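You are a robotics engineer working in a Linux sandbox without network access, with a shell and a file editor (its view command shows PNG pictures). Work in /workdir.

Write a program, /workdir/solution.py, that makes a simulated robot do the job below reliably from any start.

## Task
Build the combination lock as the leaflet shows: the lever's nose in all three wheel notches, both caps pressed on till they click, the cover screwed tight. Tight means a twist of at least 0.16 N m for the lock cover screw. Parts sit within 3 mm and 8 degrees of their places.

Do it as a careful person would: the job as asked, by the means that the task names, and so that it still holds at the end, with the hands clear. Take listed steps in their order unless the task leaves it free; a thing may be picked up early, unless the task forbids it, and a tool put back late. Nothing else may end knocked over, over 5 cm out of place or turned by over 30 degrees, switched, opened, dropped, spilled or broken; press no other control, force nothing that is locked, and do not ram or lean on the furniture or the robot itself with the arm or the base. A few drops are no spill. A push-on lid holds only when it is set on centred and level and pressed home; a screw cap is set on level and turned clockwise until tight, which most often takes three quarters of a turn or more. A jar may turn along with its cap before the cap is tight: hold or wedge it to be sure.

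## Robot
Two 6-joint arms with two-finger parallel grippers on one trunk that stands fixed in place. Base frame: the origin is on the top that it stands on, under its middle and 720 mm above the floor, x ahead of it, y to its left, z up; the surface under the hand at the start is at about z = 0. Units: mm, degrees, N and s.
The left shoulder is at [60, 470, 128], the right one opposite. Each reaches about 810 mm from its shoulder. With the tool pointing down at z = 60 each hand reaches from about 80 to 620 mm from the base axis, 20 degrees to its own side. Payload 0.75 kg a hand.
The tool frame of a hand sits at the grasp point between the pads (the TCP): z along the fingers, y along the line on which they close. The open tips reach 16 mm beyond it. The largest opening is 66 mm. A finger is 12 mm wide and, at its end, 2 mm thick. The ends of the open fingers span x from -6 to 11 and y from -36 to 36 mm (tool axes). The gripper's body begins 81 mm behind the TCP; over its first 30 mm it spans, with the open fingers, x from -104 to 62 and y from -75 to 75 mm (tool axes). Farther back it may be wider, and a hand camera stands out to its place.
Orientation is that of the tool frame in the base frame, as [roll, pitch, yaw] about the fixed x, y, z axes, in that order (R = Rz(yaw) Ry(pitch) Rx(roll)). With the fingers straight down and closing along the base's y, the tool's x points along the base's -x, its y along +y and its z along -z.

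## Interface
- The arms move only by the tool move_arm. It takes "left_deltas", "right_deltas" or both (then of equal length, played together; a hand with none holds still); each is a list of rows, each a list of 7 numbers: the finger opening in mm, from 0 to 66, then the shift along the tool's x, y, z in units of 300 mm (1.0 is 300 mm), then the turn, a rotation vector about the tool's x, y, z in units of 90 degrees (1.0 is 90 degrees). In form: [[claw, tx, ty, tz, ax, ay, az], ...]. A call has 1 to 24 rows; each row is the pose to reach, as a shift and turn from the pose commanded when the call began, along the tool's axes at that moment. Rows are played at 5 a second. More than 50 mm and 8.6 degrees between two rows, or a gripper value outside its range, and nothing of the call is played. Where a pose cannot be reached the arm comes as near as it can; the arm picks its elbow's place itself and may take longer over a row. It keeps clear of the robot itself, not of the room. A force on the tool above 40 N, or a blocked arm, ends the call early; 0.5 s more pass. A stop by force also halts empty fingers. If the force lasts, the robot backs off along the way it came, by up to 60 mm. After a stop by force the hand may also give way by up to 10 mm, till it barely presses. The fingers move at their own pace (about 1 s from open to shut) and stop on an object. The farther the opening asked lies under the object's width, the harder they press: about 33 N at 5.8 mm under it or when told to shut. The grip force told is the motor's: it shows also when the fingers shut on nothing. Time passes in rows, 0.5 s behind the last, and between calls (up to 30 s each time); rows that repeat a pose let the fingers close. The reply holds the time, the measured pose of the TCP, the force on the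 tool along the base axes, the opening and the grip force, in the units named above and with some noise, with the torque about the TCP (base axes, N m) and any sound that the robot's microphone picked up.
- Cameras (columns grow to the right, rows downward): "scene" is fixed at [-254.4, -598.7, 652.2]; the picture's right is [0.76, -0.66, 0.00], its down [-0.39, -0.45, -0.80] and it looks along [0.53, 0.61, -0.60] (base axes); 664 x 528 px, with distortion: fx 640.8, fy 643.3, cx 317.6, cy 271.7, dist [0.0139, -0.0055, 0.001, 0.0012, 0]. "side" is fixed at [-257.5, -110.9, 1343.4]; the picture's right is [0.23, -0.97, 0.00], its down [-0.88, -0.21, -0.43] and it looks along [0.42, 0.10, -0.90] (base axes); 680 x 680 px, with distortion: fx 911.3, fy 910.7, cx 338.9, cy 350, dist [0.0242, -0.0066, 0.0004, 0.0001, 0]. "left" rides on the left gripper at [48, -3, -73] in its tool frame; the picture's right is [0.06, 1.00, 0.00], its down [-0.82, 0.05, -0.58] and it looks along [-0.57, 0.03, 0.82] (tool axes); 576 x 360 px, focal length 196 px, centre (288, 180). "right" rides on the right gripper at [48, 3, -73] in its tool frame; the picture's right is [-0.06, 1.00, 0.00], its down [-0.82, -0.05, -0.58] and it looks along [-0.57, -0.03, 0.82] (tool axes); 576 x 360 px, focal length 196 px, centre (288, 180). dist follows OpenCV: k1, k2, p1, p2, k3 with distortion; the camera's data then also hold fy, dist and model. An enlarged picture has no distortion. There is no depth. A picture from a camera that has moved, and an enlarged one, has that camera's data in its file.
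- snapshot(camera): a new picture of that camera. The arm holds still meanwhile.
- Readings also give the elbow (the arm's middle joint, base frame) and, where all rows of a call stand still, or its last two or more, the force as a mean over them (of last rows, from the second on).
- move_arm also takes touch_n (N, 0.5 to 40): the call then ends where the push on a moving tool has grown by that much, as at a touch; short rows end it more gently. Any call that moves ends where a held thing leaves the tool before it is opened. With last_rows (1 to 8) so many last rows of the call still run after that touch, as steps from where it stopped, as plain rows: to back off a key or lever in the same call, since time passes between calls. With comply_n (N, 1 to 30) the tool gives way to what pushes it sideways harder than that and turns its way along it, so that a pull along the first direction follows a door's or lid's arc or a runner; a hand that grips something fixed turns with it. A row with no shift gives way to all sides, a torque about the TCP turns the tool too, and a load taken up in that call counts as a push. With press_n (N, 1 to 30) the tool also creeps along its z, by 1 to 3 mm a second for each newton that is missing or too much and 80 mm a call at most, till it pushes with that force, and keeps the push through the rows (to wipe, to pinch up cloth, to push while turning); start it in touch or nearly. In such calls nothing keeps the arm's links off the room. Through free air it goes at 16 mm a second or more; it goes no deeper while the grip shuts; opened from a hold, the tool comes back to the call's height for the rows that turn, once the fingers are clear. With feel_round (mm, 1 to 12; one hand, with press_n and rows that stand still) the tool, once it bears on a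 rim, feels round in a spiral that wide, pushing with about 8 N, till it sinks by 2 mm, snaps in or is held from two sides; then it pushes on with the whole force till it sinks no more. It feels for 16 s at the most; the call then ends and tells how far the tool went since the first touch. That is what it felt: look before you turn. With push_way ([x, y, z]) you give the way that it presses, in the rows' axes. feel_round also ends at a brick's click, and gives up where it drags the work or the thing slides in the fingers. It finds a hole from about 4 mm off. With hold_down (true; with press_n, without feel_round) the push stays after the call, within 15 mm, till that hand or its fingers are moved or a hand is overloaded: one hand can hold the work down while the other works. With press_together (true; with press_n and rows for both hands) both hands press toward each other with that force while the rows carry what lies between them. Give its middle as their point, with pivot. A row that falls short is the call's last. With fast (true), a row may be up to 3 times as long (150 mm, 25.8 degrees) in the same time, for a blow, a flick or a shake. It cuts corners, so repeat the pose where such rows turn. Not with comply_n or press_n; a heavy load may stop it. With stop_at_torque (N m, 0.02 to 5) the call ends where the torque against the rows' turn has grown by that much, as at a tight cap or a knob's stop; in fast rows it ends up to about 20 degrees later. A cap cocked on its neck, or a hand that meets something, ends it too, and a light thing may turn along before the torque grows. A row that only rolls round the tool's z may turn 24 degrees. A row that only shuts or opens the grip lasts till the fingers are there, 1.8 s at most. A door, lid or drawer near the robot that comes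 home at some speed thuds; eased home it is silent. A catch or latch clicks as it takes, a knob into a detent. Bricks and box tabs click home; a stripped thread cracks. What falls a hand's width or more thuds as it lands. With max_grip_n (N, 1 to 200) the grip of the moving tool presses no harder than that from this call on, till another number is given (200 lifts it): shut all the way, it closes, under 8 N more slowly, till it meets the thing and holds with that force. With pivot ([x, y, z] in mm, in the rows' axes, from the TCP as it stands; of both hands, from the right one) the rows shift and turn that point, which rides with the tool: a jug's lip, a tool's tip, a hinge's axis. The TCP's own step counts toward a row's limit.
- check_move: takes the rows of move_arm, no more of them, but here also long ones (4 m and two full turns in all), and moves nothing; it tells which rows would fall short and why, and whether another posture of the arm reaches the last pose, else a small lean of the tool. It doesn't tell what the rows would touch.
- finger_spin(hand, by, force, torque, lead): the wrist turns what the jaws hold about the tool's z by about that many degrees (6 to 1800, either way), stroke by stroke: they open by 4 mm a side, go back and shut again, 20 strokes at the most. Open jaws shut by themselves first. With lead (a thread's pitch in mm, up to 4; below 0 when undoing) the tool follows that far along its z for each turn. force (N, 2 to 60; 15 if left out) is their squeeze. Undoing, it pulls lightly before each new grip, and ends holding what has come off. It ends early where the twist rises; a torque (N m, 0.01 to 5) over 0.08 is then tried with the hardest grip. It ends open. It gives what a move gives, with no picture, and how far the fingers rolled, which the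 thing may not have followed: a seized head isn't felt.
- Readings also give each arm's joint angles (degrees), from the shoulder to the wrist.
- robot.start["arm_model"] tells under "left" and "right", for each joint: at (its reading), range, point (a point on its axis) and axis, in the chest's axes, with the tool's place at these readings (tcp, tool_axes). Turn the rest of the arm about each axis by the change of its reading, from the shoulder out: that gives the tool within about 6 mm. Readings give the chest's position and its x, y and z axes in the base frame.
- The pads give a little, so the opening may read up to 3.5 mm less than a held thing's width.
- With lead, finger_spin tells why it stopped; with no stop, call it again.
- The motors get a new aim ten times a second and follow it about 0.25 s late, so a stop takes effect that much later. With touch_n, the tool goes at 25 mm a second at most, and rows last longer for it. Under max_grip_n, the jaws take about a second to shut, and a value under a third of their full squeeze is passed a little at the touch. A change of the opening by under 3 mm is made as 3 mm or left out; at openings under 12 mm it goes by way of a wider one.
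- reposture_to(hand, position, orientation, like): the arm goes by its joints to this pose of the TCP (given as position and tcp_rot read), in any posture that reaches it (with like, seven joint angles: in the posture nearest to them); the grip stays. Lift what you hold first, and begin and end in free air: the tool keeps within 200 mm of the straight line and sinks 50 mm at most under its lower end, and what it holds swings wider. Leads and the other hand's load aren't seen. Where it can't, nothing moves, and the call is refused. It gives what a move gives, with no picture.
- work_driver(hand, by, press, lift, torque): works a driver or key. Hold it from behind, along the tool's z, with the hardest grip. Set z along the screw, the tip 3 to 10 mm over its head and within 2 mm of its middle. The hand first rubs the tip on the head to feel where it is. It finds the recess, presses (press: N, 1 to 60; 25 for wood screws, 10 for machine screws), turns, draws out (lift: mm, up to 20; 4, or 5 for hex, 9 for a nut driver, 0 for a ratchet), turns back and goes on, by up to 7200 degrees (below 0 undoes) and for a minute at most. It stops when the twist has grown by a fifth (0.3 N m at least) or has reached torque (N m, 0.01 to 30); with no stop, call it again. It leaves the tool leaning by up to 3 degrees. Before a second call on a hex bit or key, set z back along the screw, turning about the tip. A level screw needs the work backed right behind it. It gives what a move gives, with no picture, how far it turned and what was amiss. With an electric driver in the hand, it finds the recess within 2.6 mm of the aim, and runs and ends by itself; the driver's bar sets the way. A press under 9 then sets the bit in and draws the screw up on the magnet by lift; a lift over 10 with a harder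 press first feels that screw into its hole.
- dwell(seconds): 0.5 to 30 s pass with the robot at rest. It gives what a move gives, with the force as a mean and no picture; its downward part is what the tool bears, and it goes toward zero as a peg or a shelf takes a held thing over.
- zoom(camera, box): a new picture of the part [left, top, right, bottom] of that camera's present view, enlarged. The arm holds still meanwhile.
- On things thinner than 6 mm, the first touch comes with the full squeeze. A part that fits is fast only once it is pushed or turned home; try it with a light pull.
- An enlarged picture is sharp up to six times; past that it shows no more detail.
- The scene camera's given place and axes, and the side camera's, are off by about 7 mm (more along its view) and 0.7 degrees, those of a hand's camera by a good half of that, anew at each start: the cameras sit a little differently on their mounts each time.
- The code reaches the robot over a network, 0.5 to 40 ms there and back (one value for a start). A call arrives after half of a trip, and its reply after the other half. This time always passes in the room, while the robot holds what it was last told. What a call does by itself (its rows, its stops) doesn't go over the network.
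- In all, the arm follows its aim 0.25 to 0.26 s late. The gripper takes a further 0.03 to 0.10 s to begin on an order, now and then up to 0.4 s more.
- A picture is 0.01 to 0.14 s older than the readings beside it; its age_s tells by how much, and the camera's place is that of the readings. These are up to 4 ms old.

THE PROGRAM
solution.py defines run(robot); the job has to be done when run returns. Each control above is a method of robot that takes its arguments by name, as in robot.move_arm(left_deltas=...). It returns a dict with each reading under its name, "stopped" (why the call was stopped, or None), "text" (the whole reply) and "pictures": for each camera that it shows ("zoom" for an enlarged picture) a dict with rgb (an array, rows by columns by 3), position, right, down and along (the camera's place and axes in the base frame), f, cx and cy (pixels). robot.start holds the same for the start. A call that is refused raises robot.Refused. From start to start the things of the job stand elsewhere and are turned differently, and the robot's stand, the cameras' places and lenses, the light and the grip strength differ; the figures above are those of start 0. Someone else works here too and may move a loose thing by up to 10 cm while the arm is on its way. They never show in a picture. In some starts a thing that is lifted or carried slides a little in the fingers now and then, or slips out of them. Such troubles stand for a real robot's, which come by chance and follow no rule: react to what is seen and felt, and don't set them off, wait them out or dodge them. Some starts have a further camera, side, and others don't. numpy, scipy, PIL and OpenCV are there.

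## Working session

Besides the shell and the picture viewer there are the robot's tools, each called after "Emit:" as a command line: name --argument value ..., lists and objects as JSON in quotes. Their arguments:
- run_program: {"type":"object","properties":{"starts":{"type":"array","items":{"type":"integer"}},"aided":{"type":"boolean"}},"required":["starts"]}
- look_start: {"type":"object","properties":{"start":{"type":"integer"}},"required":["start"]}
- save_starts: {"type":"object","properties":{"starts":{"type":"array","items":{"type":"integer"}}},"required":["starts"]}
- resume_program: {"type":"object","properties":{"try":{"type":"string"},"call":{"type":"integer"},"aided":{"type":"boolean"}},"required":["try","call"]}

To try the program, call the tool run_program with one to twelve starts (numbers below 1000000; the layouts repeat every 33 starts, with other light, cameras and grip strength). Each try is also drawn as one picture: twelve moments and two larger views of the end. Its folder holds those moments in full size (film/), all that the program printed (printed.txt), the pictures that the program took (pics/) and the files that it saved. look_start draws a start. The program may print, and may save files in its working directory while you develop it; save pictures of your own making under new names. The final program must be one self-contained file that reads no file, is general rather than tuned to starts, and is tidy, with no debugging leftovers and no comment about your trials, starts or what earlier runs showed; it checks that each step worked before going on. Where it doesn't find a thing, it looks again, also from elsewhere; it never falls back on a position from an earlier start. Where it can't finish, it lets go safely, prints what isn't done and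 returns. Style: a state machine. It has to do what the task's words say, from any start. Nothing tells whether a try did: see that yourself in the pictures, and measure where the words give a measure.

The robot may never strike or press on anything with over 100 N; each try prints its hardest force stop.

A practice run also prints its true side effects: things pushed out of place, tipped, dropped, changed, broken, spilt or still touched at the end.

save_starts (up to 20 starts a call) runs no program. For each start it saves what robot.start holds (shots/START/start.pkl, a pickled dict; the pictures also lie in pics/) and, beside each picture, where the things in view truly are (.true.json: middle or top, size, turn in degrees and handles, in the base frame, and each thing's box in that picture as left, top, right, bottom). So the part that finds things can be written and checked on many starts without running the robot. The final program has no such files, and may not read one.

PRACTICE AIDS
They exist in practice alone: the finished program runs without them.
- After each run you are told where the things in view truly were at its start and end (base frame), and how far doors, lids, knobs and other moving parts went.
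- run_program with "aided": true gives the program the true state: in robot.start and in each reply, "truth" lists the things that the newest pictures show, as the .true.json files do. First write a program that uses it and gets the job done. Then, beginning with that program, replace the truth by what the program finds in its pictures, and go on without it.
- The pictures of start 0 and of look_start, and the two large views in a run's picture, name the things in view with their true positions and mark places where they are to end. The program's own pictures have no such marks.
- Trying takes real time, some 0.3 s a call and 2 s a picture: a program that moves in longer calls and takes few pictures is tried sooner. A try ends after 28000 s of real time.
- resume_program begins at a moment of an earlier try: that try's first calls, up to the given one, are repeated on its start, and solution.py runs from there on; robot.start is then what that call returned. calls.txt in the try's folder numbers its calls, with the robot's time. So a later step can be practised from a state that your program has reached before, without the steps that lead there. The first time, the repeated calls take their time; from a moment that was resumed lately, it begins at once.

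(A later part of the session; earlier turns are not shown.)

```bash
cd /workdir && cat src/75_handling.py dev/h.py dev/log.py dev/plan.py
```

```text
# ---------------------------------------------------------------- motions and sightings that the states share

LOW_WAYS, HIGH_WAYS = (0, 70, 110, 150, 190, 230, 270, 310), (130, 190, 230, 70, 0)
STAR = np.vstack([np.eye(3), -np.eye(3)])


def look(arm, shape, pose, margin):
    """A picture that is enlarged round a thing."""
    return take_view(arm, (apply(pose, shape.corners)[:, None] + margin * STAR).reshape(-1, 3))


class Handling:
    """The arms, the bench and the part in hand."""

    def __init__(self, robot):
        self.link = Link(robot)
        self.arms = Arm(self.link, 'left'), Arm(self.link, 'right')
        self.bench = Bench()
        self.space = self.bench.space()
        self.part = self.move = None
        self.gripped = self.held = None     # the part's pose on the tool, as taken and as last seen
        self.seat = None                    # its place in the lock, turned the way it is held
        self.nudge = np.zeros(2)

    @property
    def arm(self):
        return self.move.arm

    @property
    def lock(self):
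        return self.bench.lock.pose

    @property
    def others(self):
        return self.bench.others(self.part)

    def partner(self, arm):
        return self.arms[arm is self.arms[0]]

    def travel(self, arm, T, load=None):
        """Take the hand, and the points of what it holds, to a pose by a clear way."""
        if not arm.in_step:
            arm.regain_step()
        if load is None:
            path = self.space.route(arm, T, hand_points(arm.opening), HIGH_WAYS)
        else:
            path = self.space.route(arm, T, np.vstack([hand_points(self.move.width), load]), LOW_WAYS)
        arm.trim = np.zeros(6)
        if not arm.follow((path[:1], 25), (path[1:-1], 40), (path[-1:], 18)):
            raise Trouble('the arm was stopped on its way')

    def park(self, arm):
        if norm(arm.pose[:3, 3] - parking(arm)[:3, 3]) > 30:
            self.travel(arm, parking(arm))

    def hover(self, arm, T, opening):
        arm.opening = opening
        self.travel(arm, shift(z=14) @ T)
        arm.land(T, 1.0, tries=1)

    def rise(self, arm, height):
        T = arm.forward(arm.aim)
        if not arm.go(arm.forward(raised(arm, T, T[Z, 3] + height)), 12):
            raise Trouble('the arm was stopped while rising')

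    def holding(self):
        thinner = 9 if self.part.kind is driver else 4.5
        return self.held is not None and -thinner < self.arm.read('grip_width') - self.move.width < 1.5

    def check_hold(self):
        if not self.holding():
            raise Trouble(f'the {self.part.name} is not in the fingers')

    def carry(self, goal):
        self.travel(self.arm, goal @ inv(self.held), apply(self.held, self.part.shape.skin))
        self.check_hold()

    def let_go(self):
        self.held = None
        self.arm.grip(jaw_opening(self.move.width))
        self.rise(self.arm, HOVER)

    def sight_lock(self, *views):
        """Correct the lock's place by a picture from where the hand is."""
        lid = next((part for part in self.bench.parts if part.kind is cover and part.fitted), None)
        shape, place = (COVER, lid.seat) if lid else (BASE, np.eye(4))
        views = [look(self.arm, shape, self.lock @ place, 0), *views]
        others = self.others + placed([self.part])
        found = fit(shape, self.lock @ place, views, (2, 2, 0.02, 0.002, 0.002, 0.6), 2.0, others=others, slack=0.05)
        if found.seen > 80:
            self.bench.place_lock(found.pose @ inv(place))

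    def sight_held(self):
        """Measure how the part sits in the fingers, where it may have slid down, and where the lock is."""
        part = self.part
        part.pose = self.arm.pose @ self.held
        view = look(self.arm, part.shape, part.pose, 10)
        view.gap = self.move.width + 2
        if part.kind is not cover:
            self.sight_lock(view)
        fits = [fit(part.shape, shift(z=-slid) @ view.tool @ self.gripped, [view], (1.0, 0.15, 0.6, 0.3, 1.5, 1.5), 1.5,
                    axes=view.tool) for slid in (0, 3, 6)]
        found = max(zip(fits, (0, 0.03, 0.04)), key=lambda pair: pair[0].score - pair[1])[0]
        note('  HELD', pose_step(inv(view.tool) @ found.pose @ inv(self.gripped)), [round(f.score, 2) for f in fits]) #dev
        self.held = inv(view.tool) @ found.pose

    def sight_seated(self):
        """The pose of the part where it was let go in the lock, and its height over the seat."""
        part = self.part
        part.pose = self.lock @ self.seat
        view = look(self.arm, part.shape, part.pose, 10)
        self.sight_lock(view)
        seat = self.lock @ self.seat
        fits = [fit(part.shape, shift(z=high) @ seat, [view], (0.4, 0.4, 2, 1.5, 1.5, 4), 2.0, others=self.others)
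                for high in (0, 4, 8)]
        found = max(zip(fits, (0, 0.03, 0.04)), key=lambda pair: pair[0].score - pair[1])[0]
        note('SEATED', part.name, pose_step(inv(seat) @ found.pose), [round(f.score, 2) for f in fits]) #dev
        if found.score < 0.2:
            raise Trouble(f'the {part.name} is not in the lock')
        part.pose = found.pose
        return view, part.middle[Z] - apply(seat, part.shape.middle)[Z]

    def home(self, height=0.0):
        """The tool's pose with the held part over its seat."""
        return shift(*self.nudge, height) @ self.lock @ self.seat @ inv(self.held)

    def height(self):
        """How far the held part is above its seat."""
        return (self.arm.pose @ self.held - self.lock @ self.seat)[Z, 3]

    def lower(self, height, beyond=(0,)):
        """Lower the held part, with further pushes if it lags; tells whether it went along."""
        for push in beyond:
            moved = self.arm.go(self.home(height - push), 3)
            note('  push', round(height, 1), push, self.arm.pose[:3, 3] - self.home(height)[:3, 3], self.arm.read('wrist_force'), self.arm.read('grip_width')) #dev
            self.check_hold()
            if not moved or self.height() < height + 3:
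                return moved
        return False

    def wiggle(self, height):
        """Turn and rock the part a little while it is pushed down; tells whether it came free."""
        axis = self.lock @ self.seat
        height = max(height, self.height() - 6)
        for turn, x, y in WIGGLES:
            self.arm.go(axis @ shift(x, y) @ rot(Z, turn) @ inv(axis) @ self.home(height), 2)
            note('  wiggle', turn, x, y, self.height() - height, self.arm.read('wrist_force')) #dev
            if self.height() < height + 2.5:
                return self.lower(height)
        return False

    def take_over(self, move, back):
        """Let the other hand take the screwdriver, coming at it along its fingers from `back` away."""
        giver, taker = self.arm, move.arm
        self.part.pose = giver.pose @ self.held
        self.space = self.bench.space()
        self.hover(taker, self.part.pose @ move.grip @ shift(z=-back), jaw_opening(move.width) + 4)
        pose = giver.pose @ self.held
        fingers = finger_shape(round(giver.read('grip_width'), 1)), giver.pose
        view = look(taker, DRIVER, pose, 10)
        fits = [fit(DRIVER, pose @ shift(z=slid), [view], (2, 2, 3, 3, 3, 0.01), 3, axes=pose, others=[fingers])
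                for slid in (0, -6, 6)]
        found = max(zip(fits, (0, 0.02, 0.02)), key=lambda pair: pair[0].score - pair[1])[0]
        note('  in giver', pose_step(inv(pose) @ found.pose), [round(f.score, 2) for f in fits]) #dev
        self.held = inv(giver.pose) @ found.pose
        grasp = found.pose @ move.grip
        reached = taker.go(grasp @ shift(z=-back), 8) and taker.go(grasp @ shift(z=-25), 8)
        taker.learn_trim(1.0)
        if not (reached and taker.go(grasp, 5) and abs(taker.grip(0) - 26) < 6):
            taker.grip(jaw_opening(move.width) + 4)
            taker.go(grasp @ shift(z=-back), 8)
            raise Trouble('the second hand did not get hold of the screwdriver')
        giver.grip(jaw_opening(self.move.width) + 4)
        self.move, self.held, self.gripped = move, inv(move.grip), inv(move.grip)
        giver.go(giver.forward(giver.aim) @ shift(z=-100), 12)
        self.park(giver)
        self.space = self.bench.space(self.part)
        self.check_hold()

    def driving_pose(self, head):
        """The screwdriver's pose on a screw head, as upright as the arm can hold it, the wrist wound back."""
        arm = self.arm
        for lean in np.arange(0, 15, 1.0):
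            poses = shift(*head) @ rot(Z, heading(head - arm.shoulder)) @ rot(Y, -lean) @ rot(Z, np.arange(0, 360, 10))
            wound = abs(np.nan_to_num(arm.inverse(poses @ inv(self.held))[:, 5], nan=999) + 140 * arm.sign)
            pose = poses[wound.argmin()]
            if np.isfinite(self.space.posture_cost(arm, shift(z=np.array([0, 24])) @ pose @ inv(self.held))).all():
                return pose
        raise Trouble('a screw is out of reach for the screwdriver')


import os, io, traceback, gzip
_fit = fit; _ov = [0]; _T0 = time.time(); _OFF = [0]; QUIET = [False]
def _name(shape): return next((k for k, v in globals().items() if v is shape and k.isupper()), '?')
def fit(shape, pose, views, spread, reach, axes=np.eye(4), others=(), slack=0.3):
    f = _fit(shape, pose, views, spread, reach, axes, others, slack)
    if len(views) <= 2 and _name(shape) != '?' and sys._getframe(1).f_code.co_name != 'refine':
        fr = make_pose(apply(pose, shape.middle), axes[:3, :3]); _ov[0] += 1
        note('  fit', _ov[0], _name(shape), pose_step(inv(fr) @ f.pose @ inv(pose) @ fr), 'score %.2f n %d' % (f.score, f.seen))
        v = views[0]; im = np.clip(v.rgb[..., ::-1] * min(2., 110 / np.median(v.rgb)), 0, 255).astype('uint8').copy()
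        P, px, n, sc = seen_edges(shape, f.pose, v, others)
        for p in px: cv2.circle(im, tuple((p * 16).astype(int)), 10, (0, 255, 0), -1, cv2.LINE_AA, 4)
        cv2.putText(im, f'{_ov[0]} {_name(shape)} {f.score:.2f}', (4, 18), 0, .6, (0, 255, 255), 2); cv2.imwrite(f'ov{_ov[0]:03d}.jpg', im, [cv2.IMWRITE_JPEG_QUALITY, 80])
    return f
class _P(pickle.Pickler):
    def persistent_id(s, o):
        if isinstance(o, (Kind, Shape)) or (isinstance(o, type) and o.__name__ in ('Job', 'Bench', 'Part', 'Move', 'Arm', 'Link')):
            return next(k for k, v in globals().items() if v is o)
        if isinstance(o, (Logged, Space)): return 'None'
class _U(pickle.Unpickler):
    def persistent_load(s, k): return globals().get(k)
def checkpoint(job, state):
    n = len(LOG) - 1 + _OFF[0]
    note('==', state.__name__, job.part.name if job.part else '', 'call', n, 't', job.link.reading.get('t'), 'real %.0f cpu %.0f' % (time.time() - _T0, time.process_time()))
    if state.__name__ in ('plan', 'enter', 'inspect', 'run_down', 'hand_over', 'aim_driver', 'hand_back', 'clear', 'put_back'):
        keep = job.link.reading; job.link.reading = _strip(keep)
        with gzip.open(f'state_{n}.pkl', 'wb', 1) as f: _P(f).dump((job, state.__name__, n))
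        job.link.reading = keep
    if state.__name__ == 'plan': save_log()
    if os.path.exists('/workdir/STOP'): save_log(); raise SystemExit
def note_trouble(state, trouble):
    note('TROUBLE', state.__name__, repr(trouble))
    if not isinstance(trouble, Trouble): note(traceback.format_exc())
def load_job(path):
    with gzip.open('/workdir/runs/' + path) as f: return _U(f).load()
def run(robot):
    try:
        if RESUME:
            job, name, n = load_job(RESUME); _OFF[0] = n; job.link.robot = Logged(robot)
            if 'left_position' in robot.start: job.link.reading = robot.start
            job.space = job.bench.space(job.part); job.run(getattr(job, FIRST or name))
        else:
            job = Job(Logged(robot)); job.run(job.survey)
    finally:
        save_log()
import sys
RESUME = FIRST = None
import pickle, time
np.set_printoptions(precision=2, suppress=True, linewidth=200)
LOG = []
def _strip(r):
    d = {k: v for k, v in r.items() if k != 'pictures'}
    d['pictures'] = {c: {k: v for k, v in p.items() if k != 'rgb'} for c, p in (r.get('pictures') or {}).items()}
    return d
class Logged:
    def __init__(s, robot):
        s.robot = robot; s.start = robot.start; s.Refused = robot.Refused
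        LOG.append(('start', {}, _strip(robot.start)))
    def __getattr__(s, name):
        def f(**kw):
            r = getattr(s.robot, name)(**kw); LOG.append((name, kw, _strip(r)))
            extra = [l for l in r.get('text', '').splitlines() if l.split(':')[0].split('_')[0] not in ('left', 'right', 't', 'chest position', 'chest axes') and 'allow a turn' not in l]
            if extra and name not in ('zoom', 'snapshot'): note('  >>', name, ' | '.join(extra)[:400])
            return r
        return f
def save_log(): pickle.dump(LOG, open('log.pkl', 'wb'))
_out = None
def note(*a):
    global _out
    if _out is None: _out = open('notes.txt', 'a')
    print(f'[{len(LOG)-1}]', *a, file=_out, flush=True)
"""offline: plan and route every move of every layout on the detected maps (perfect arms)"""
from dev.off import *
from dev.fake import Fake
import core
runs=RUNS[int(sys.argv[1])::2] if sys.argv[1] in '01' else sys.argv[1:]
for run in runs:
    out,H,_=pickle.load(open(f'/tmp/det_{run}.pkl','rb')); job=Job(Fake(0)); B=job.bench; B.obstacles=H; t0=time.time(); line=[]
    for p in [B.lock,B.board,B.tray,B.driver]+B.parts: p.pose=out[p.name]
    job.driver_home=B.driver.pose
    def goto(arm,T,load=None):
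        pts=hand_points(arm.opening) if load is None else np.vstack([hand_points(job.move.width),load])
        path=job.space.route(arm,T,pts,HIGH_WAYS if load is None else LOW_WAYS); arm.aim=path[-1]
    job.park=lambda arm: norm(arm.forward(arm.aim)[:3,3]-parking(arm)[:3,3])>30 and goto(arm,parking(arm))
    for a in job.arms: a.aim=a.inverse(parking(a))
    def one(p):
        job.part=p; job.tries.clear(); s=''
        while True:
            job.plan(); m=job.move; a=m.arm; s+=f'{a.side[0]}{m.cost:.0f}'; a.opening=jaw_opening(m.width); held=inv(m.grip); job.held=held
            stage[0]='to pick'; goto(a,shift(z=HOVER+14)@m.start@m.grip); a.aim=raised(a,m.start@m.grip,(m.start@m.grip)[2,3]+HOVER)
            up=p.entry-p.drop+26 if m.final and p.kind is not driver else 14 if m.final and job.slack_screws else 24
            stage[0]='carry'; goto(a,shift(z=up)@m.goal@m.grip,apply(held,p.shape.skin)); p.pose=m.goal
            if m.final: return s
    stage=['']
    for p in B.parts+[B.driver]:
        try:
            s=one(p)
            if p.kind is driver:
                m=job.move; giver=m.arm; t=job.partner(giver); G=rot(Z,np.array([90,270]))@AXIAL_GRIP; g=G[np.nanargmin(abs(t.inverse(m.goal@G)[:,5]))]
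                job.space=B.space(); stage[0]='taker'; goto(t,shift(z=14)@m.goal@g@shift(z=-100)); t.aim=t.inverse(m.goal@g)
                giver.aim=giver.inverse(m.goal@m.grip@shift(z=-100)); stage[0]='giver off'; job.park(giver); job.space=B.space(p)
                job.move=Move(t,m.goal,m.goal,g,32.); job.held=inv(g)
                for sc in job.slack_screws:
                    stage[0]='drive '+sc.name; P=job.driving_pose(apply(sc.pose,SCREW_HEAD)); s+=f' lean{angle_between(P[:3,2],UP):.0f}'
                    goto(t,shift(z=24)@P@g,apply(job.held,DRIVER.skin)); t.aim=t.inverse(shift(z=16)@P@rot(Z,-60)@g)
                T=t.forward(t.aim); t.aim=raised(t,T,T[2,3]+20); stage[0]='back'; goto(t,shift(z=14)@m.goal@g,apply(job.held,DRIVER.skin))
                job.space=B.space(); stage[0]='cross'; goto(giver,shift(z=14)@m.goal@m.grip@shift(z=-70))
            if p.kind is driver or any(int(x)>(11 if len(s)>3 else 7) for x in __import__('re').findall(r'\d+',s)): line.append(f'{p.name[:3]}{p.name[-1]} {s}')
        except Trouble as e:
            line.append(f'{p.name}: !!{stage[0]} {e}')
        if p.kind is not driver: p.fitted=True; B.place_lock(B.lock.pose)
    print(run[9:],'%.0fs'%(time.time()-t0),'lock',B.lock.pose[:2,3].round(),' | '.join(line),flush=True)
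```

```bash
cd /workdir && cat src/80_job.py
```

```text
# ---------------------------------------------------------------- the job

NUDGES = [(-1.3, 0), (1.3, 0), (0, 1.3), (0, -1.3), (0, 0), (-2.6, 0), (2.6, 0),
          (-1.5, 1.8), (1.5, -1.8), (-1.5, -1.8), (1.5, 1.8)]
WIGGLES = (3, 0, 0), (-3, 0, 0), (0, 1.5, 0), (0, -1.5, 0), (0, 0, 1.5), (0, 0, -1.5), (6, 0, 0), (-6, 0, 0)
TIGHT_TORQUE, SCREW_HEAD, MAX_TROUBLES = 0.33, (0, 0, 4.1), 12


class Job(Handling):
    """The state machine: every state is a method that returns the next one."""

    def __init__(self, robot):
        super().__init__(robot)
        self.slack_screws = [part for part in self.bench.parts if part.kind is screw]
        self.driver_home = self.fetch = None
        self.shunned, self.troubles = [], []
        self.laps = self.pecks = self.clicks = self.strokes = 0
        self.tries = Counter()
        self.over_seat = False

    def run(self, state):
        while state:
            try:
                checkpoint(self, state) #dev
                state = state()
            except (Trouble, ValueError, IndexError, cv2.error) as trouble:
                note_trouble(state, trouble) #dev
                state = self.recover(state, trouble)
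        self.report()

    def recover(self, failed, trouble):
        """The state to go on with after a step has failed."""
        self.troubles.append(str(trouble))
        if self.move:
            self.shunned += [pose @ self.move.grip for pose in (self.move.start, self.move.goal)]
        if self.move and self.holding() and failed != self.put_back:
            return self.put_back
        return self.clear if len(self.troubles) < MAX_TROUBLES + 3 else None

    def count(self, step, most):
        """Give up on a step that keeps coming round."""
        self.tries[step] += 1
        if self.tries[step] > most:
            raise Trouble(f'too many tries to {step} the {self.part.name}')

    def report(self):
        undone = [f'fit the {part.name}' for part in self.bench.parts if not part.fitted]
        undone += [f'tighten {part.name}' for part in self.slack_screws]
        if self.fetch and not self.driver_is_home():
            undone.append('put the screwdriver back')
        if undone:
            print(f'Not done: {", ".join(undone)}. The last trouble: {self.troubles[-1]}.')
        else:
            print('The lock is built.')

    def driver_is_home(self):
        pose = self.bench.driver.pose
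        return pose is not None and (norm(apply(pose, DRIVER.middle) - apply(self.driver_home, DRIVER.middle)) < 20
                                     and angle_between(pose[:3, Z], self.driver_home[:3, Z]) < 12)

    # ------------------------------------------------------------ finding things

    def survey(self):
        """Photograph the bench with both hands, calibrate them and find all things."""
        views = []
        self.laps += 1
        self.move = None
        for arm in self.arms:
            self.park(self.partner(arm))
            arm.opening = WIDE_OPEN
            arm.regain_step()
            box = (SURVEY_BOX * np.tile(arm.frame, 2)).astype(int).tolist()
            for joints in survey_postures(arm, self.laps - 1):
                if not arm.follow(([joints], 40)):
                    raise Trouble('the arm was stopped during the survey')
                views.append(View(arm, self.link.call('zoom', camera=arm.side, box=box)['pictures']['zoom']))
            arm.follow(([arm.inverse(parking(arm))], 40))
        error = calibrate(self.arms, views)
        note('CAL', error, [arm.offset for arm in self.arms]) #dev
        if error > 1.5:
            raise Trouble('the cameras could not be calibrated')
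        self.bench.take_stock(Survey(views))
        edge_maps.cache_clear()
        if not self.fetch:
            self.driver_home = self.bench.driver.pose
        self.tries.clear()
        return self.choose

    def choose(self):
        part = next((part for part in self.bench.parts if not part.fitted), self.bench.driver)
        if part is not self.part:
            self.part, self.shunned, self.clicks = part, [], self.link.clicks
            self.tries.clear()
        if not self.slack_screws and self.driver_is_home():
            return self.finish
        return self.plan

    def plan(self):
        """Choose arm and grip, and a place to set the part down if no one grip takes it all the way."""
        part, bench, finishers = self.part, self.bench, self.arms
        self.move = None
        self.count('plan for', 8)
        if part.pose is None:
            raise Trouble(f'the {part.name} is not to be seen')
        if part is not bench.driver:
            goal = self.lock @ part.target
        elif self.slack_screws:
            finishers = [max(self.arms, key=lambda arm: norm(arm.shoulder - bench.lock.middle))]
            goal = shift(300, 0, 210) @ rot(Z, 90 * finishers[0].sign) @ rot(Y, 60) @ shift(z=-120)
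        else:
            goal = self.driver_home
        self.space = bench.space(part)
        self.space.shunned = self.shunned
        task = self.space, self.arms, finishers, part.kind, part.pose, goal
        move = plan_move(*task, [])
        if move.cost > 2 * MOVE_COST:
            move = plan_move(*task, self.space.clearings(4, placed([bench.tray])))
        if not np.isfinite(move.cost):
            raise Trouble(f'no grip leads the {part.name} to its place')
        self.move, part.pose = move, move.start
        m = move; note('PLAN', part.name, m.arm.side, round(m.cost, 1), 'final' if m.final else m.goal[:3, 3], 'tilts', [round(float(angle_between((p @ m.grip)[:3, 2], -UP))) for p in (m.start, m.goal)], m.arm.inverse(m.start @ m.grip).round(), m.arm.inverse(m.goal @ m.grip).round(), 'pt', inv(m.grip)[:3, 3]) #dev
        self.park(self.partner(move.arm))
        return self.preview if part.kind is cover and move.final else self.approach

    def preview(self):
        """Sight the lock from where the cover will go on, since the cover will hide it."""
        seat = inv(self.lock) @ self.move.goal
        self.hover(self.arm, shift(z=HOVER) @ self.move.goal @ self.move.grip, jaw_opening(self.move.width))
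        self.sight_lock()
        self.move.goal = self.lock @ seat
        return self.approach

    def approach(self):
        """Bring the open hand over the part and see exactly how it lies."""
        part, move = self.part, self.move
        self.hover(self.arm, shift(z=HOVER) @ part.pose @ move.grip, jaw_opening(move.width))
        view = look(self.arm, part.shape, part.pose, 10)
        spread = (3, 3, 0.7, 0.3, 0.3, 4)
        found = fit(part.shape, part.pose, [view], spread, 2.5, others=self.others)
        note('AT', part.name, round(found.score, 2), found.seen) #dev
        if part.kind in HOLLOW_KINDS:
            flipped = fit(part.shape, found.pose @ part.shape.flip, [view], spread, 1.5, others=self.others)
            note('  hollow', round(hollowness(part.shape, found.pose, [view], self.others), 2), 'flipped', round(flipped.score, 2), round(part.pose[2, 2], 1)) #dev
            if flipped.score - found.score > 0.3 * hollowness(part.shape, found.pose, [view], self.others) + 0.02:
                part.pose = flipped.pose
                return self.plan
        if found.score < 0.3:
            return self.look_closer
        part.pose = found.pose
        return self.grasp

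    def look_closer(self):
        """The part does not lie as thought: search round the spot."""
        part, views = self.part, []
        self.count('find', 2)
        for _ in range(2):
            views.append(look(self.arm, part.shape, part.pose, 30))
            self.rise(self.arm, 30)
        found = examine(part.kind, part.middle[:2], draw_solids(self.bench.floors), views, self.others)
        note('CLOSER', round(found.score, 2), found.pose is not None and pose_step(inv(part.pose) @ found.pose)) #dev
        if found.score < 0.3:
            raise Trouble(f'the {part.name} is not where it was')
        part.pose = found.pose
        return self.plan

    # ------------------------------------------------------------ picking and placing

    def grasp(self):
        part, move, arm = self.part, self.move, self.arm
        grasp = part.pose @ move.grip
        clear = apply(part.pose, part.shape.corners)[:, Z].max() - apply(grasp, (0, 0, FINGER_TIP))[Z] + 3
        arm.land(grasp, 1.3, clear, tries=3)
        arm.grip(0)
        miss = apply(inv(arm.pose), grasp[:3, 3]) * (1, 0, 1)
        note('  grip', arm.read('grip_width'), arm.read('grip_force'), 'miss', miss) #dev
        self.held = self.gripped = shift(*miss) @ inv(move.grip)
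        self.check_hold()
        self.rise(arm, HOVER)
        if move.final and part.kind is not driver:
            return self.align
        return self.hand_over if move.final and self.slack_screws else self.set_down

    def set_down(self):
        part, move, arm = self.part, self.move, self.arm
        self.carry(shift(z=24) @ move.goal)
        arm.land(shift(z=9) @ move.goal @ inv(self.held), 2.0, tries=2)
        arm.go(move.goal @ inv(self.held), 3)
        part.pose = move.goal if move.final else shift(z=-1.5) @ move.goal
        self.let_go()
        view = look(arm, part.shape, part.pose, 10)
        found = fit(part.shape, part.pose, [view], (3, 3, 0.3, 0.3, 0.3, 4), 2.5, others=self.others)
        note('DOWN', part.name, round(found.score, 2)) #dev
        part.pose = found.pose
        if found.score < 0.2:
            return self.look_closer
        return self.choose

    # ------------------------------------------------------------ fitting a part

    def align(self):
        part = self.part
        self.seat = shift(z=-part.drop) @ inv(self.lock) @ self.move.goal
        self.nudge, self.pecks = np.zeros(2), 0
        self.carry(shift(z=part.entry + 26) @ self.lock @ self.seat)
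        self.over_seat = True
        self.arm.land(self.home(part.entry + 12), 1.0, tries=1)
        self.sight_held()
        return self.enter

    def enter(self):
        """Bring the part onto its pin or into its hole."""
        part = self.part
        self.arm.land(self.home(part.entry + 3), 0.8)
        if not self.lower(part.entry - 5) and self.height() > part.entry - 2:
            return self.peck
        return {post_cap: self.press, lever_cap: self.press, screw: self.push_in}.get(part.kind, self.insert)

    def peck(self):
        """Lift off the rim and aim a little to the side."""
        arm = self.arm
        arm.go(self.home(self.part.entry + 12), 6)
        if self.pecks == len(NUDGES):
            raise Trouble(f'the {self.part.name} does not find its way in')
        if not arm.in_step:
            arm.regain_step()
        self.sight_held()
        self.nudge = apply(rot(Z, heading(arm.pose[:3, X])), (*NUDGES[self.pecks], 0))[:2]
        self.pecks += 1
        note('  PECK', self.nudge) #dev
        return self.enter

    def press(self):
        """Push a cap on until it clicks."""
        for depth in (1, 4, 7, 10, 13):
            if self.link.clicks == self.clicks:
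                self.lower(-depth)
        if self.link.clicks == self.clicks:
            return self.peck
        self.arm.go(self.home(self.height()), 5)
        self.let_go()
        return self.inspect

    def push_in(self):
        """Push a screw down its hole until it stands on the thread."""
        for height in self.part.drop - np.array([2, 5, 8, 11]):
            self.lower(height)
            if self.height() > height + 5:
                break
        if self.height() > self.part.drop + 3.5:
            return self.peck
        self.arm.go(self.home(self.height() - 1), 3)
        self.let_go()
        return self.run_down

    def insert(self):
        """Take the part down as far as the fingers can follow it."""
        part = self.part
        lifts = np.arange(0, part.drop + 3, 0.5)
        tools, fingers = shift(z=lifts - 0.8) @ self.home(), hand_points(jaw_opening(self.move.width))
        free = np.isfinite(self.space.crowding(tools, fingers))
        lowest = lifts[free.argmax()] if free.any() else part.drop
        for height in np.r_[np.arange(self.height() - 8, lowest + 2, -8), lowest]:
            if not self.lower(height, (0, 4)) and not self.wiggle(height):
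                break
        self.let_go()
        return self.inspect

    def run_down(self):
        """Turn the standing screw in with the fingertips, stroke by stroke."""
        arm, opening = self.arm, jaw_opening(self.move.width)
        self.count('turn in', 3)
        tools = rot(Z, np.arange(0, 360, 5)) @ shift(z=FINGER_TIP + 0.7) @ DOWN @ shift(x=-1)
        rolls = arm.inverse(self.lock @ self.part.seat @ tools)[:, 5]
        tool = tools[np.nanargmin(abs(rolls + 150 * arm.sign))]
        self.hover(arm, shift(z=30) @ self.lock @ self.part.seat @ tool, opening)
        self.sight_seated()
        arm.land(self.lock @ self.part.seat @ tool, 0.7, clear=12)
        for _ in range(8):
            if arm.grip(0) < 7:
                raise Trouble(f'the fingers missed the head of {self.part.name}')
            arm.roll(300 * arm.sign)
            note('  stroke', arm.read('grip_width'), arm.read('torque'), (arm.pose @ inv(tool))[:3, 3] - (self.lock @ self.part.seat)[:3, 3]) #dev
            arm.grip(opening)
            arm.roll(-300 * arm.sign)
        self.rise(arm, 30)
        return self.inspect

    def inspect(self):
        """See how the part sits in the lock; take it again if it sits wrong."""
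        part = self.part
        self.over_seat = False
        view, height = self.sight_seated()
        if part.kind is screw and height > 3:
            return self.run_down
        twist = 0
        if part.kind is wheel:
            part.pose = find_notch(part.pose, view, self.others)
            twist = wrap(heading(part.pose[:3, X]) - heading(self.lock[:3, X]))
            note('NOTCH', round(twist, 1)) #dev
        if part.kind in (post_cap, lever_cap):
            good = self.link.clicks > self.clicks
        else:
            good = height < 3.5 and abs(twist) < 2.5
        if not good:
            return self.plan
        if part.kind is bolt:
            self.follow_bolt(view)
        part.fitted = True
        self.bench.place_lock(self.lock)
        return self.choose

    def follow_bolt(self, view):
        """The lever and its cap go where the bolt's pin really is."""
        found = fit(BOLT, self.lock @ self.part.seat, [view], (0.7, 0.7, 0.05, 0.02, 0.02, 1), 1.5, others=self.others)
        change = inv(self.lock) @ found.pose @ inv(self.part.seat)
        note('BOLT', pose_step(inv(self.lock @ self.part.seat) @ found.pose)) #dev
        for rider in self.bench.parts:
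            if rider.kind in (bolt, lever, lever_cap):
                rider.seat = shift(*apply(change, rider.seat[:3, 3]) - rider.seat[:3, 3]) @ rider.seat

    # ------------------------------------------------------------ the screwdriver

    def hand_over(self):
        """Pass the screwdriver to the hand that will hold it from behind."""
        move, taker = self.move, self.partner(self.arm)
        self.fetch = move
        self.carry(shift(z=14) @ move.goal)
        self.arm.land(move.goal @ inv(self.held), 2, tries=1)
        grips = rot(Z, np.array([90, 270])) @ AXIAL_GRIP
        grip = grips[np.nanargmin(abs(taker.inverse(move.goal @ grips)[:, 5]))]
        self.take_over(Move(taker, move.goal, move.goal, grip, HANDLE_WIDTH), 100)
        return self.aim_driver

    def aim_driver(self):
        """Bring the tip over the head of the next screw."""
        arm, target = self.arm, self.slack_screws[0]
        self.count('aim', 14)
        head = apply(target.pose, SCREW_HEAD)
        pose = self.driving_pose(head)
        self.carry(shift(z=24) @ pose)
        arm.land(shift(z=10) @ pose @ inv(self.held), 1.0, tries=1)
        views = [look(arm, DRIVER, arm.pose @ self.held, 10), take_view(arm, head + 22 * STAR)]
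        for view in views:
            view.gap = HANDLE_WIDTH + 2
        self.part.pose = views[0].tool @ self.held
        for reach in (4, 1):
            self.part.pose = fit(DRIVER, self.part.pose, views, (2, 1, 2, 1.5, 2, 0.01), reach, axes=views[0].tool, slack=0.05).pose
        self.held = inv(views[0].tool) @ self.part.pose
        found = fit(SCREW, target.pose, views[1:], (2, 2, 0.3, 0.1, 0.1, 0.1), 2.5, others=self.bench.others())
        note('  driver in hand', pose_step(self.held @ inv(self.gripped)), self.held[:3, 3] - self.gripped[:3, 3], 'head', round(found.score, 2), found.pose[:3, 3] - target.pose[:3, 3]) #dev
        target.pose = found.pose
        return self.tighten

    def tighten(self):
        """Press the tip into the head and turn until the torque rises."""
        arm, target = self.arm, self.slack_screws[0]
        head = apply(target.pose, SCREW_HEAD)
        pose = self.driving_pose(head)
        note('  lean', angle_between(pose[:3, 2], UP)) #dev
        arm.land(shift(z=5) @ pose @ inv(self.held), 0.8)
        arm.go(shift(z=-12) @ pose @ inv(self.held), 3)
        note('  in', (arm.pose @ self.held)[:3, 3] - head, arm.read('wrist_force')) #dev
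        joints = arm.inverse(shift(z=-12) @ pose @ rot(Z, -np.arange(4, 280, 4)) @ inv(self.held))
        if arm.send([arm.command_for(row) for row in joints], stop_at_torque=TIGHT_TORQUE):
            arm.aim = joints[-1]
        stalled = 'torque' in (self.link.reading['stopped'] or '')
        tip = (arm.pose @ self.held)[:3, 3] - head
        note('TIGHTEN', stalled, tip, 'turned', arm.joints[5] - joints[0, 5], self.link.reading['stopped']) #dev
        self.check_hold()
        arm.go(shift(z=16) @ arm.pose, 4)
        if stalled and norm(tip[:2]) < 5:
            self.slack_screws.pop(0)
        return self.aim_driver if self.slack_screws else self.hand_back

    def hand_back(self):
        """Give the screwdriver back to the hand that fetched it."""
        self.rise(self.arm, 20)
        self.carry(shift(z=14) @ self.move.start)
        self.arm.land(self.move.start @ inv(self.held), 2, tries=1)
        fetch = self.fetch
        self.take_over(Move(fetch.arm, fetch.start, fetch.start, fetch.grip, fetch.width), 70)
        return self.set_down

    # ------------------------------------------------------------ backing out and ending

    def put_back(self):
        """After a failed step, return what is held to where it came from."""
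        self.over_seat = False
        if self.part.kind is driver and self.move.width == HANDLE_WIDTH:
            self.hand_back()
        else:
            self.rise(self.arm, 30)
        self.move.goal = self.move.start
        self.set_down()
        return self.clear

    def clear(self):
        """Let go, and lift both hands away for a new look."""
        if self.move:
            self.let_go()
            if self.over_seat:
                return self.inspect
        for arm in self.arms:
            self.rise(arm, max(170 - arm.pose[Z, 3], 0))
            arm.regain_step()
            try:
                self.park(arm)
            except Trouble:
                arm.follow(([arm.inverse(parking(arm))], 25))
        return self.survey if len(self.troubles) < MAX_TROUBLES else None

    def finish(self):
        self.space = self.bench.space()
        for arm in self.arms:
            self.park(arm)


def run(robot):
    job = Job(robot)
    job.run(job.survey)
```

```bash
cd /workdir && rm -f STOP && python3 build.py dev/log.py dev/h.py && ./py -W ignore -c "import solution; print('ok')" && cat build.py py && df -h /workdir | tail -1 && du -sh runs
```

```text
2118 lines
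ok
"""python3 build.py [dev files...]  -> solution.py; lines that end in #dev are left out of the final build"""
import glob, sys
text = ''.join(open(f).read() for f in sorted(glob.glob('/workdir/src/*.py'))).rstrip() + '\n'
open('/workdir/core.py', 'w').write(text + 'def note(*a): pass\ncheckpoint = note_trouble = note\n')
if len(sys.argv) == 1:
    text = ''.join(l for l in text.splitlines(True) if not l.rstrip().endswith('#dev'))
for f in sys.argv[1:]:
    text += '\n\n' + open(f).read()
open('/workdir/solution.py', 'w').write(text)
print(len(text.splitlines()), 'lines')
#!/bin/bash
export OMP_NUM_THREADS=1 OPENBLAS_NUM_THREADS=1 PYTHONPATH=/workdir:$PYTHONPATH
cd /workdir; exec python3 "$@"
/dev/vda        252G  3.2G   78G   4% /
986M	runs
```

Emit:
run_program --starts '[0,2]'

```text
start 0: the program ran to its end; ended at 2353 s after 1154 calls; force stops 0; side effects: none; picture: runs/027_start0/film.png
truly, at the start (base frame, mm): brass lock wheel middle [409.0, 357.0, 21.0], turned -58.0 degrees; wheel spacer middle [490.0, 366.0, 20.0], turned -93.0 degrees; steel lock wheel middle [320.0, 271.0, 21.0], turned -153.0 degrees; wheel spacer middle [487.0, 308.0, 20.0], turned -93.0 degrees; copper lock wheel middle [324.0, 361.0, 21.0], turned -23.0 degrees; wheel spacer middle [484.0, 250.0, 20.0], turned -93.0 degrees; drive disc middle [405.0, 267.0, 21.0], turned -93.0 degrees; lock bolt middle [150.0, -320.0, 18.0], turned -67.0 degrees; lock lever middle [143.0, 115.0, 12.0], turned -61.0 degrees; relock spring middle [377.0, -324.0, 8.0], turned -1.0 degrees; relock plunger middle [394.0, -52.0, 11.0], turned 170.0 degrees; lock cover middle [437.0, 51.0, 39.0], turned 79.0 degrees; post cap middle [161.0, 56.0, 6.0], turned 44.0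 degrees; lever cap middle [167.0, -217.0, 6.0], turned -114.0 degrees; lock cover screw middle [192.0, -88.0, 4.0], turned 26.0 degrees; lock cover screw middle [98.0, -219.0, 4.0], turned -57.0 degrees
truly, at the end (base frame, mm): brass lock wheel middle [278.0, 73.0, 37.0], turned -90.0 degrees; wheel spacer middle [278.0, 72.0, 59.0], turned -153.0 degrees; steel lock wheel middle [278.0, 73.0, 45.0], turned -90.0 degrees; wheel spacer middle [278.0, 73.0, 50.0], turned -166.0 degrees; copper lock wheel middle [278.0, 73.0, 54.0], turned -90.0 degrees; wheel spacer middle [278.0, 72.0, 41.0], turned -78.0 degrees; drive disc middle [278.0, 72.0, 64.0], turned -122.0 degrees; lock bolt middle [278.0, 5.0, 47.0], turned -88.0 degrees; lock lever middle [277.0, 34.0, 46.0], turned -90.0 degrees; relock spring middle [309.0, 36.0, 37.0], turned -149.0 degrees; relock plunger middle [309.0, 37.0, 56.0], turned 96.0 degrees; lock cover middle [279.0, 51.0, 62.0], turned -90.0 degrees; post cap middle [278.0, 73.0, 74.0], turned 34.0 degrees; lever cap middle [277.0, 26.0, 64.0], turned -8.0 degrees; lock cover screw middle [247.0, -4.0, 81.0], turned 114.0 degrees; lock cover screw middle [310.0, 107.0, 81.0], turned 156.0 degrees
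solution.py:946: RuntimeWarning: overflow encountered in multiply
  self.rooms = np.array([np.minimum(4 * CELL * cv2.distanceTransform(
The lock is built.

start 2: the program ran to its end; ended at 2581 s after 1261 calls; force stops 0; side effects: none; picture: runs/027_start2/film.png
truly, at the start (base frame, mm): brass lock wheel middle [344.0, 376.0, 21.0], turned -66.0 degrees; wheel spacer middle [425.0, 373.0, 20.0], turned -101.0 degrees; steel lock wheel middle [244.0, 304.0, 21.0], turned -161.0 degrees; wheel spacer middle [414.0, 316.0, 20.0], turned -101.0 degrees; copper lock wheel middle [261.0, 393.0, 21.0], turned -31.0 degrees; wheel spacer middle [403.0, 259.0, 20.0], turned -101.0 degrees; drive disc middle [327.0, 288.0, 21.0], turned -101.0 degrees; lock bolt middle [51.0, -109.0, 18.0], turned 146.0 degrees; lock lever middle [363.0, -314.0, 12.0], turned -73.0 degrees; relock spring middle [301.0, -173.0, 18.0], turned -64.0 degrees; relock plunger middle [73.0, 113.0, 11.0], turned 57.0 degrees; lock cover middle [437.0, 65.0, 39.0], turned -168.0 degrees; post cap middle [339.0, -164.0, 16.0], turned 31.0 degrees; lever cap middle [146.0, -69.0, 6.0], turned -73.0 degrees; lock cover screw middle [405.0, -34.0, 4.0], turned -136.0 degrees; lock cover screw middle [311.0, -81.0, 14.0], turned 4.0 degrees
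truly, at the end (base frame, mm): brass lock wheel middle [278.0, 72.0, 37.0], turned -91.0 degrees; wheel spacer middle [278.0, 72.0, 41.0], turned -157.0 degrees; steel lock wheel middle [278.0, 72.0, 46.0], turned -90.0 degrees; wheel spacer middle [412.0, 318.0, 20.0], turned -101.0 degrees; copper lock wheel middle [285.0, 236.0, 8.0], turned -47.0 degrees; wheel spacer middle [278.0, 72.0, 50.0], turned -134.0 degrees; drive disc middle [321.0, 283.0, 23.0], turned -92.0 degrees; lock bolt middle [51.0, -109.0, 18.0], turned 146.0 degrees; lock lever middle [363.0, -314.0, 12.0], turned -73.0 degrees; relock spring middle [301.0, -173.0, 18.0], turned -64.0 degrees; relock plunger middle [73.0, 113.0, 11.0], turned 57.0 degrees; lock cover middle [437.0, 65.0, 39.0], turned -168.0 degrees; post cap middle [339.0, -164.0, 16.0], turned 31.0 degrees; lever cap middle [146.0, -69.0, 6.0], turned -73.0 degrees; lock cover screw middle [405.0, -34.0, 4.0], turned -136.0 degrees; lock cover screw middle [311.0, -81.0, 14.0], turned 4.0 degrees
solution.py:946: RuntimeWarning: overflow encountered in multiply
  self.rooms = np.array([np.minimum(4 * CELL * cv2.distanceTransform(
Not done: fit the copper wheel, fit the spacer 3, fit the drive disc, fit the post cap, fit the bolt, fit the lever, fit the lever cap, fit the spring, fit the plunger, fit the cover, fit the screw 1, fit the screw 2, tighten screw 1, tighten screw 2. The last trouble: the copper wheel is not to be seen.
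```

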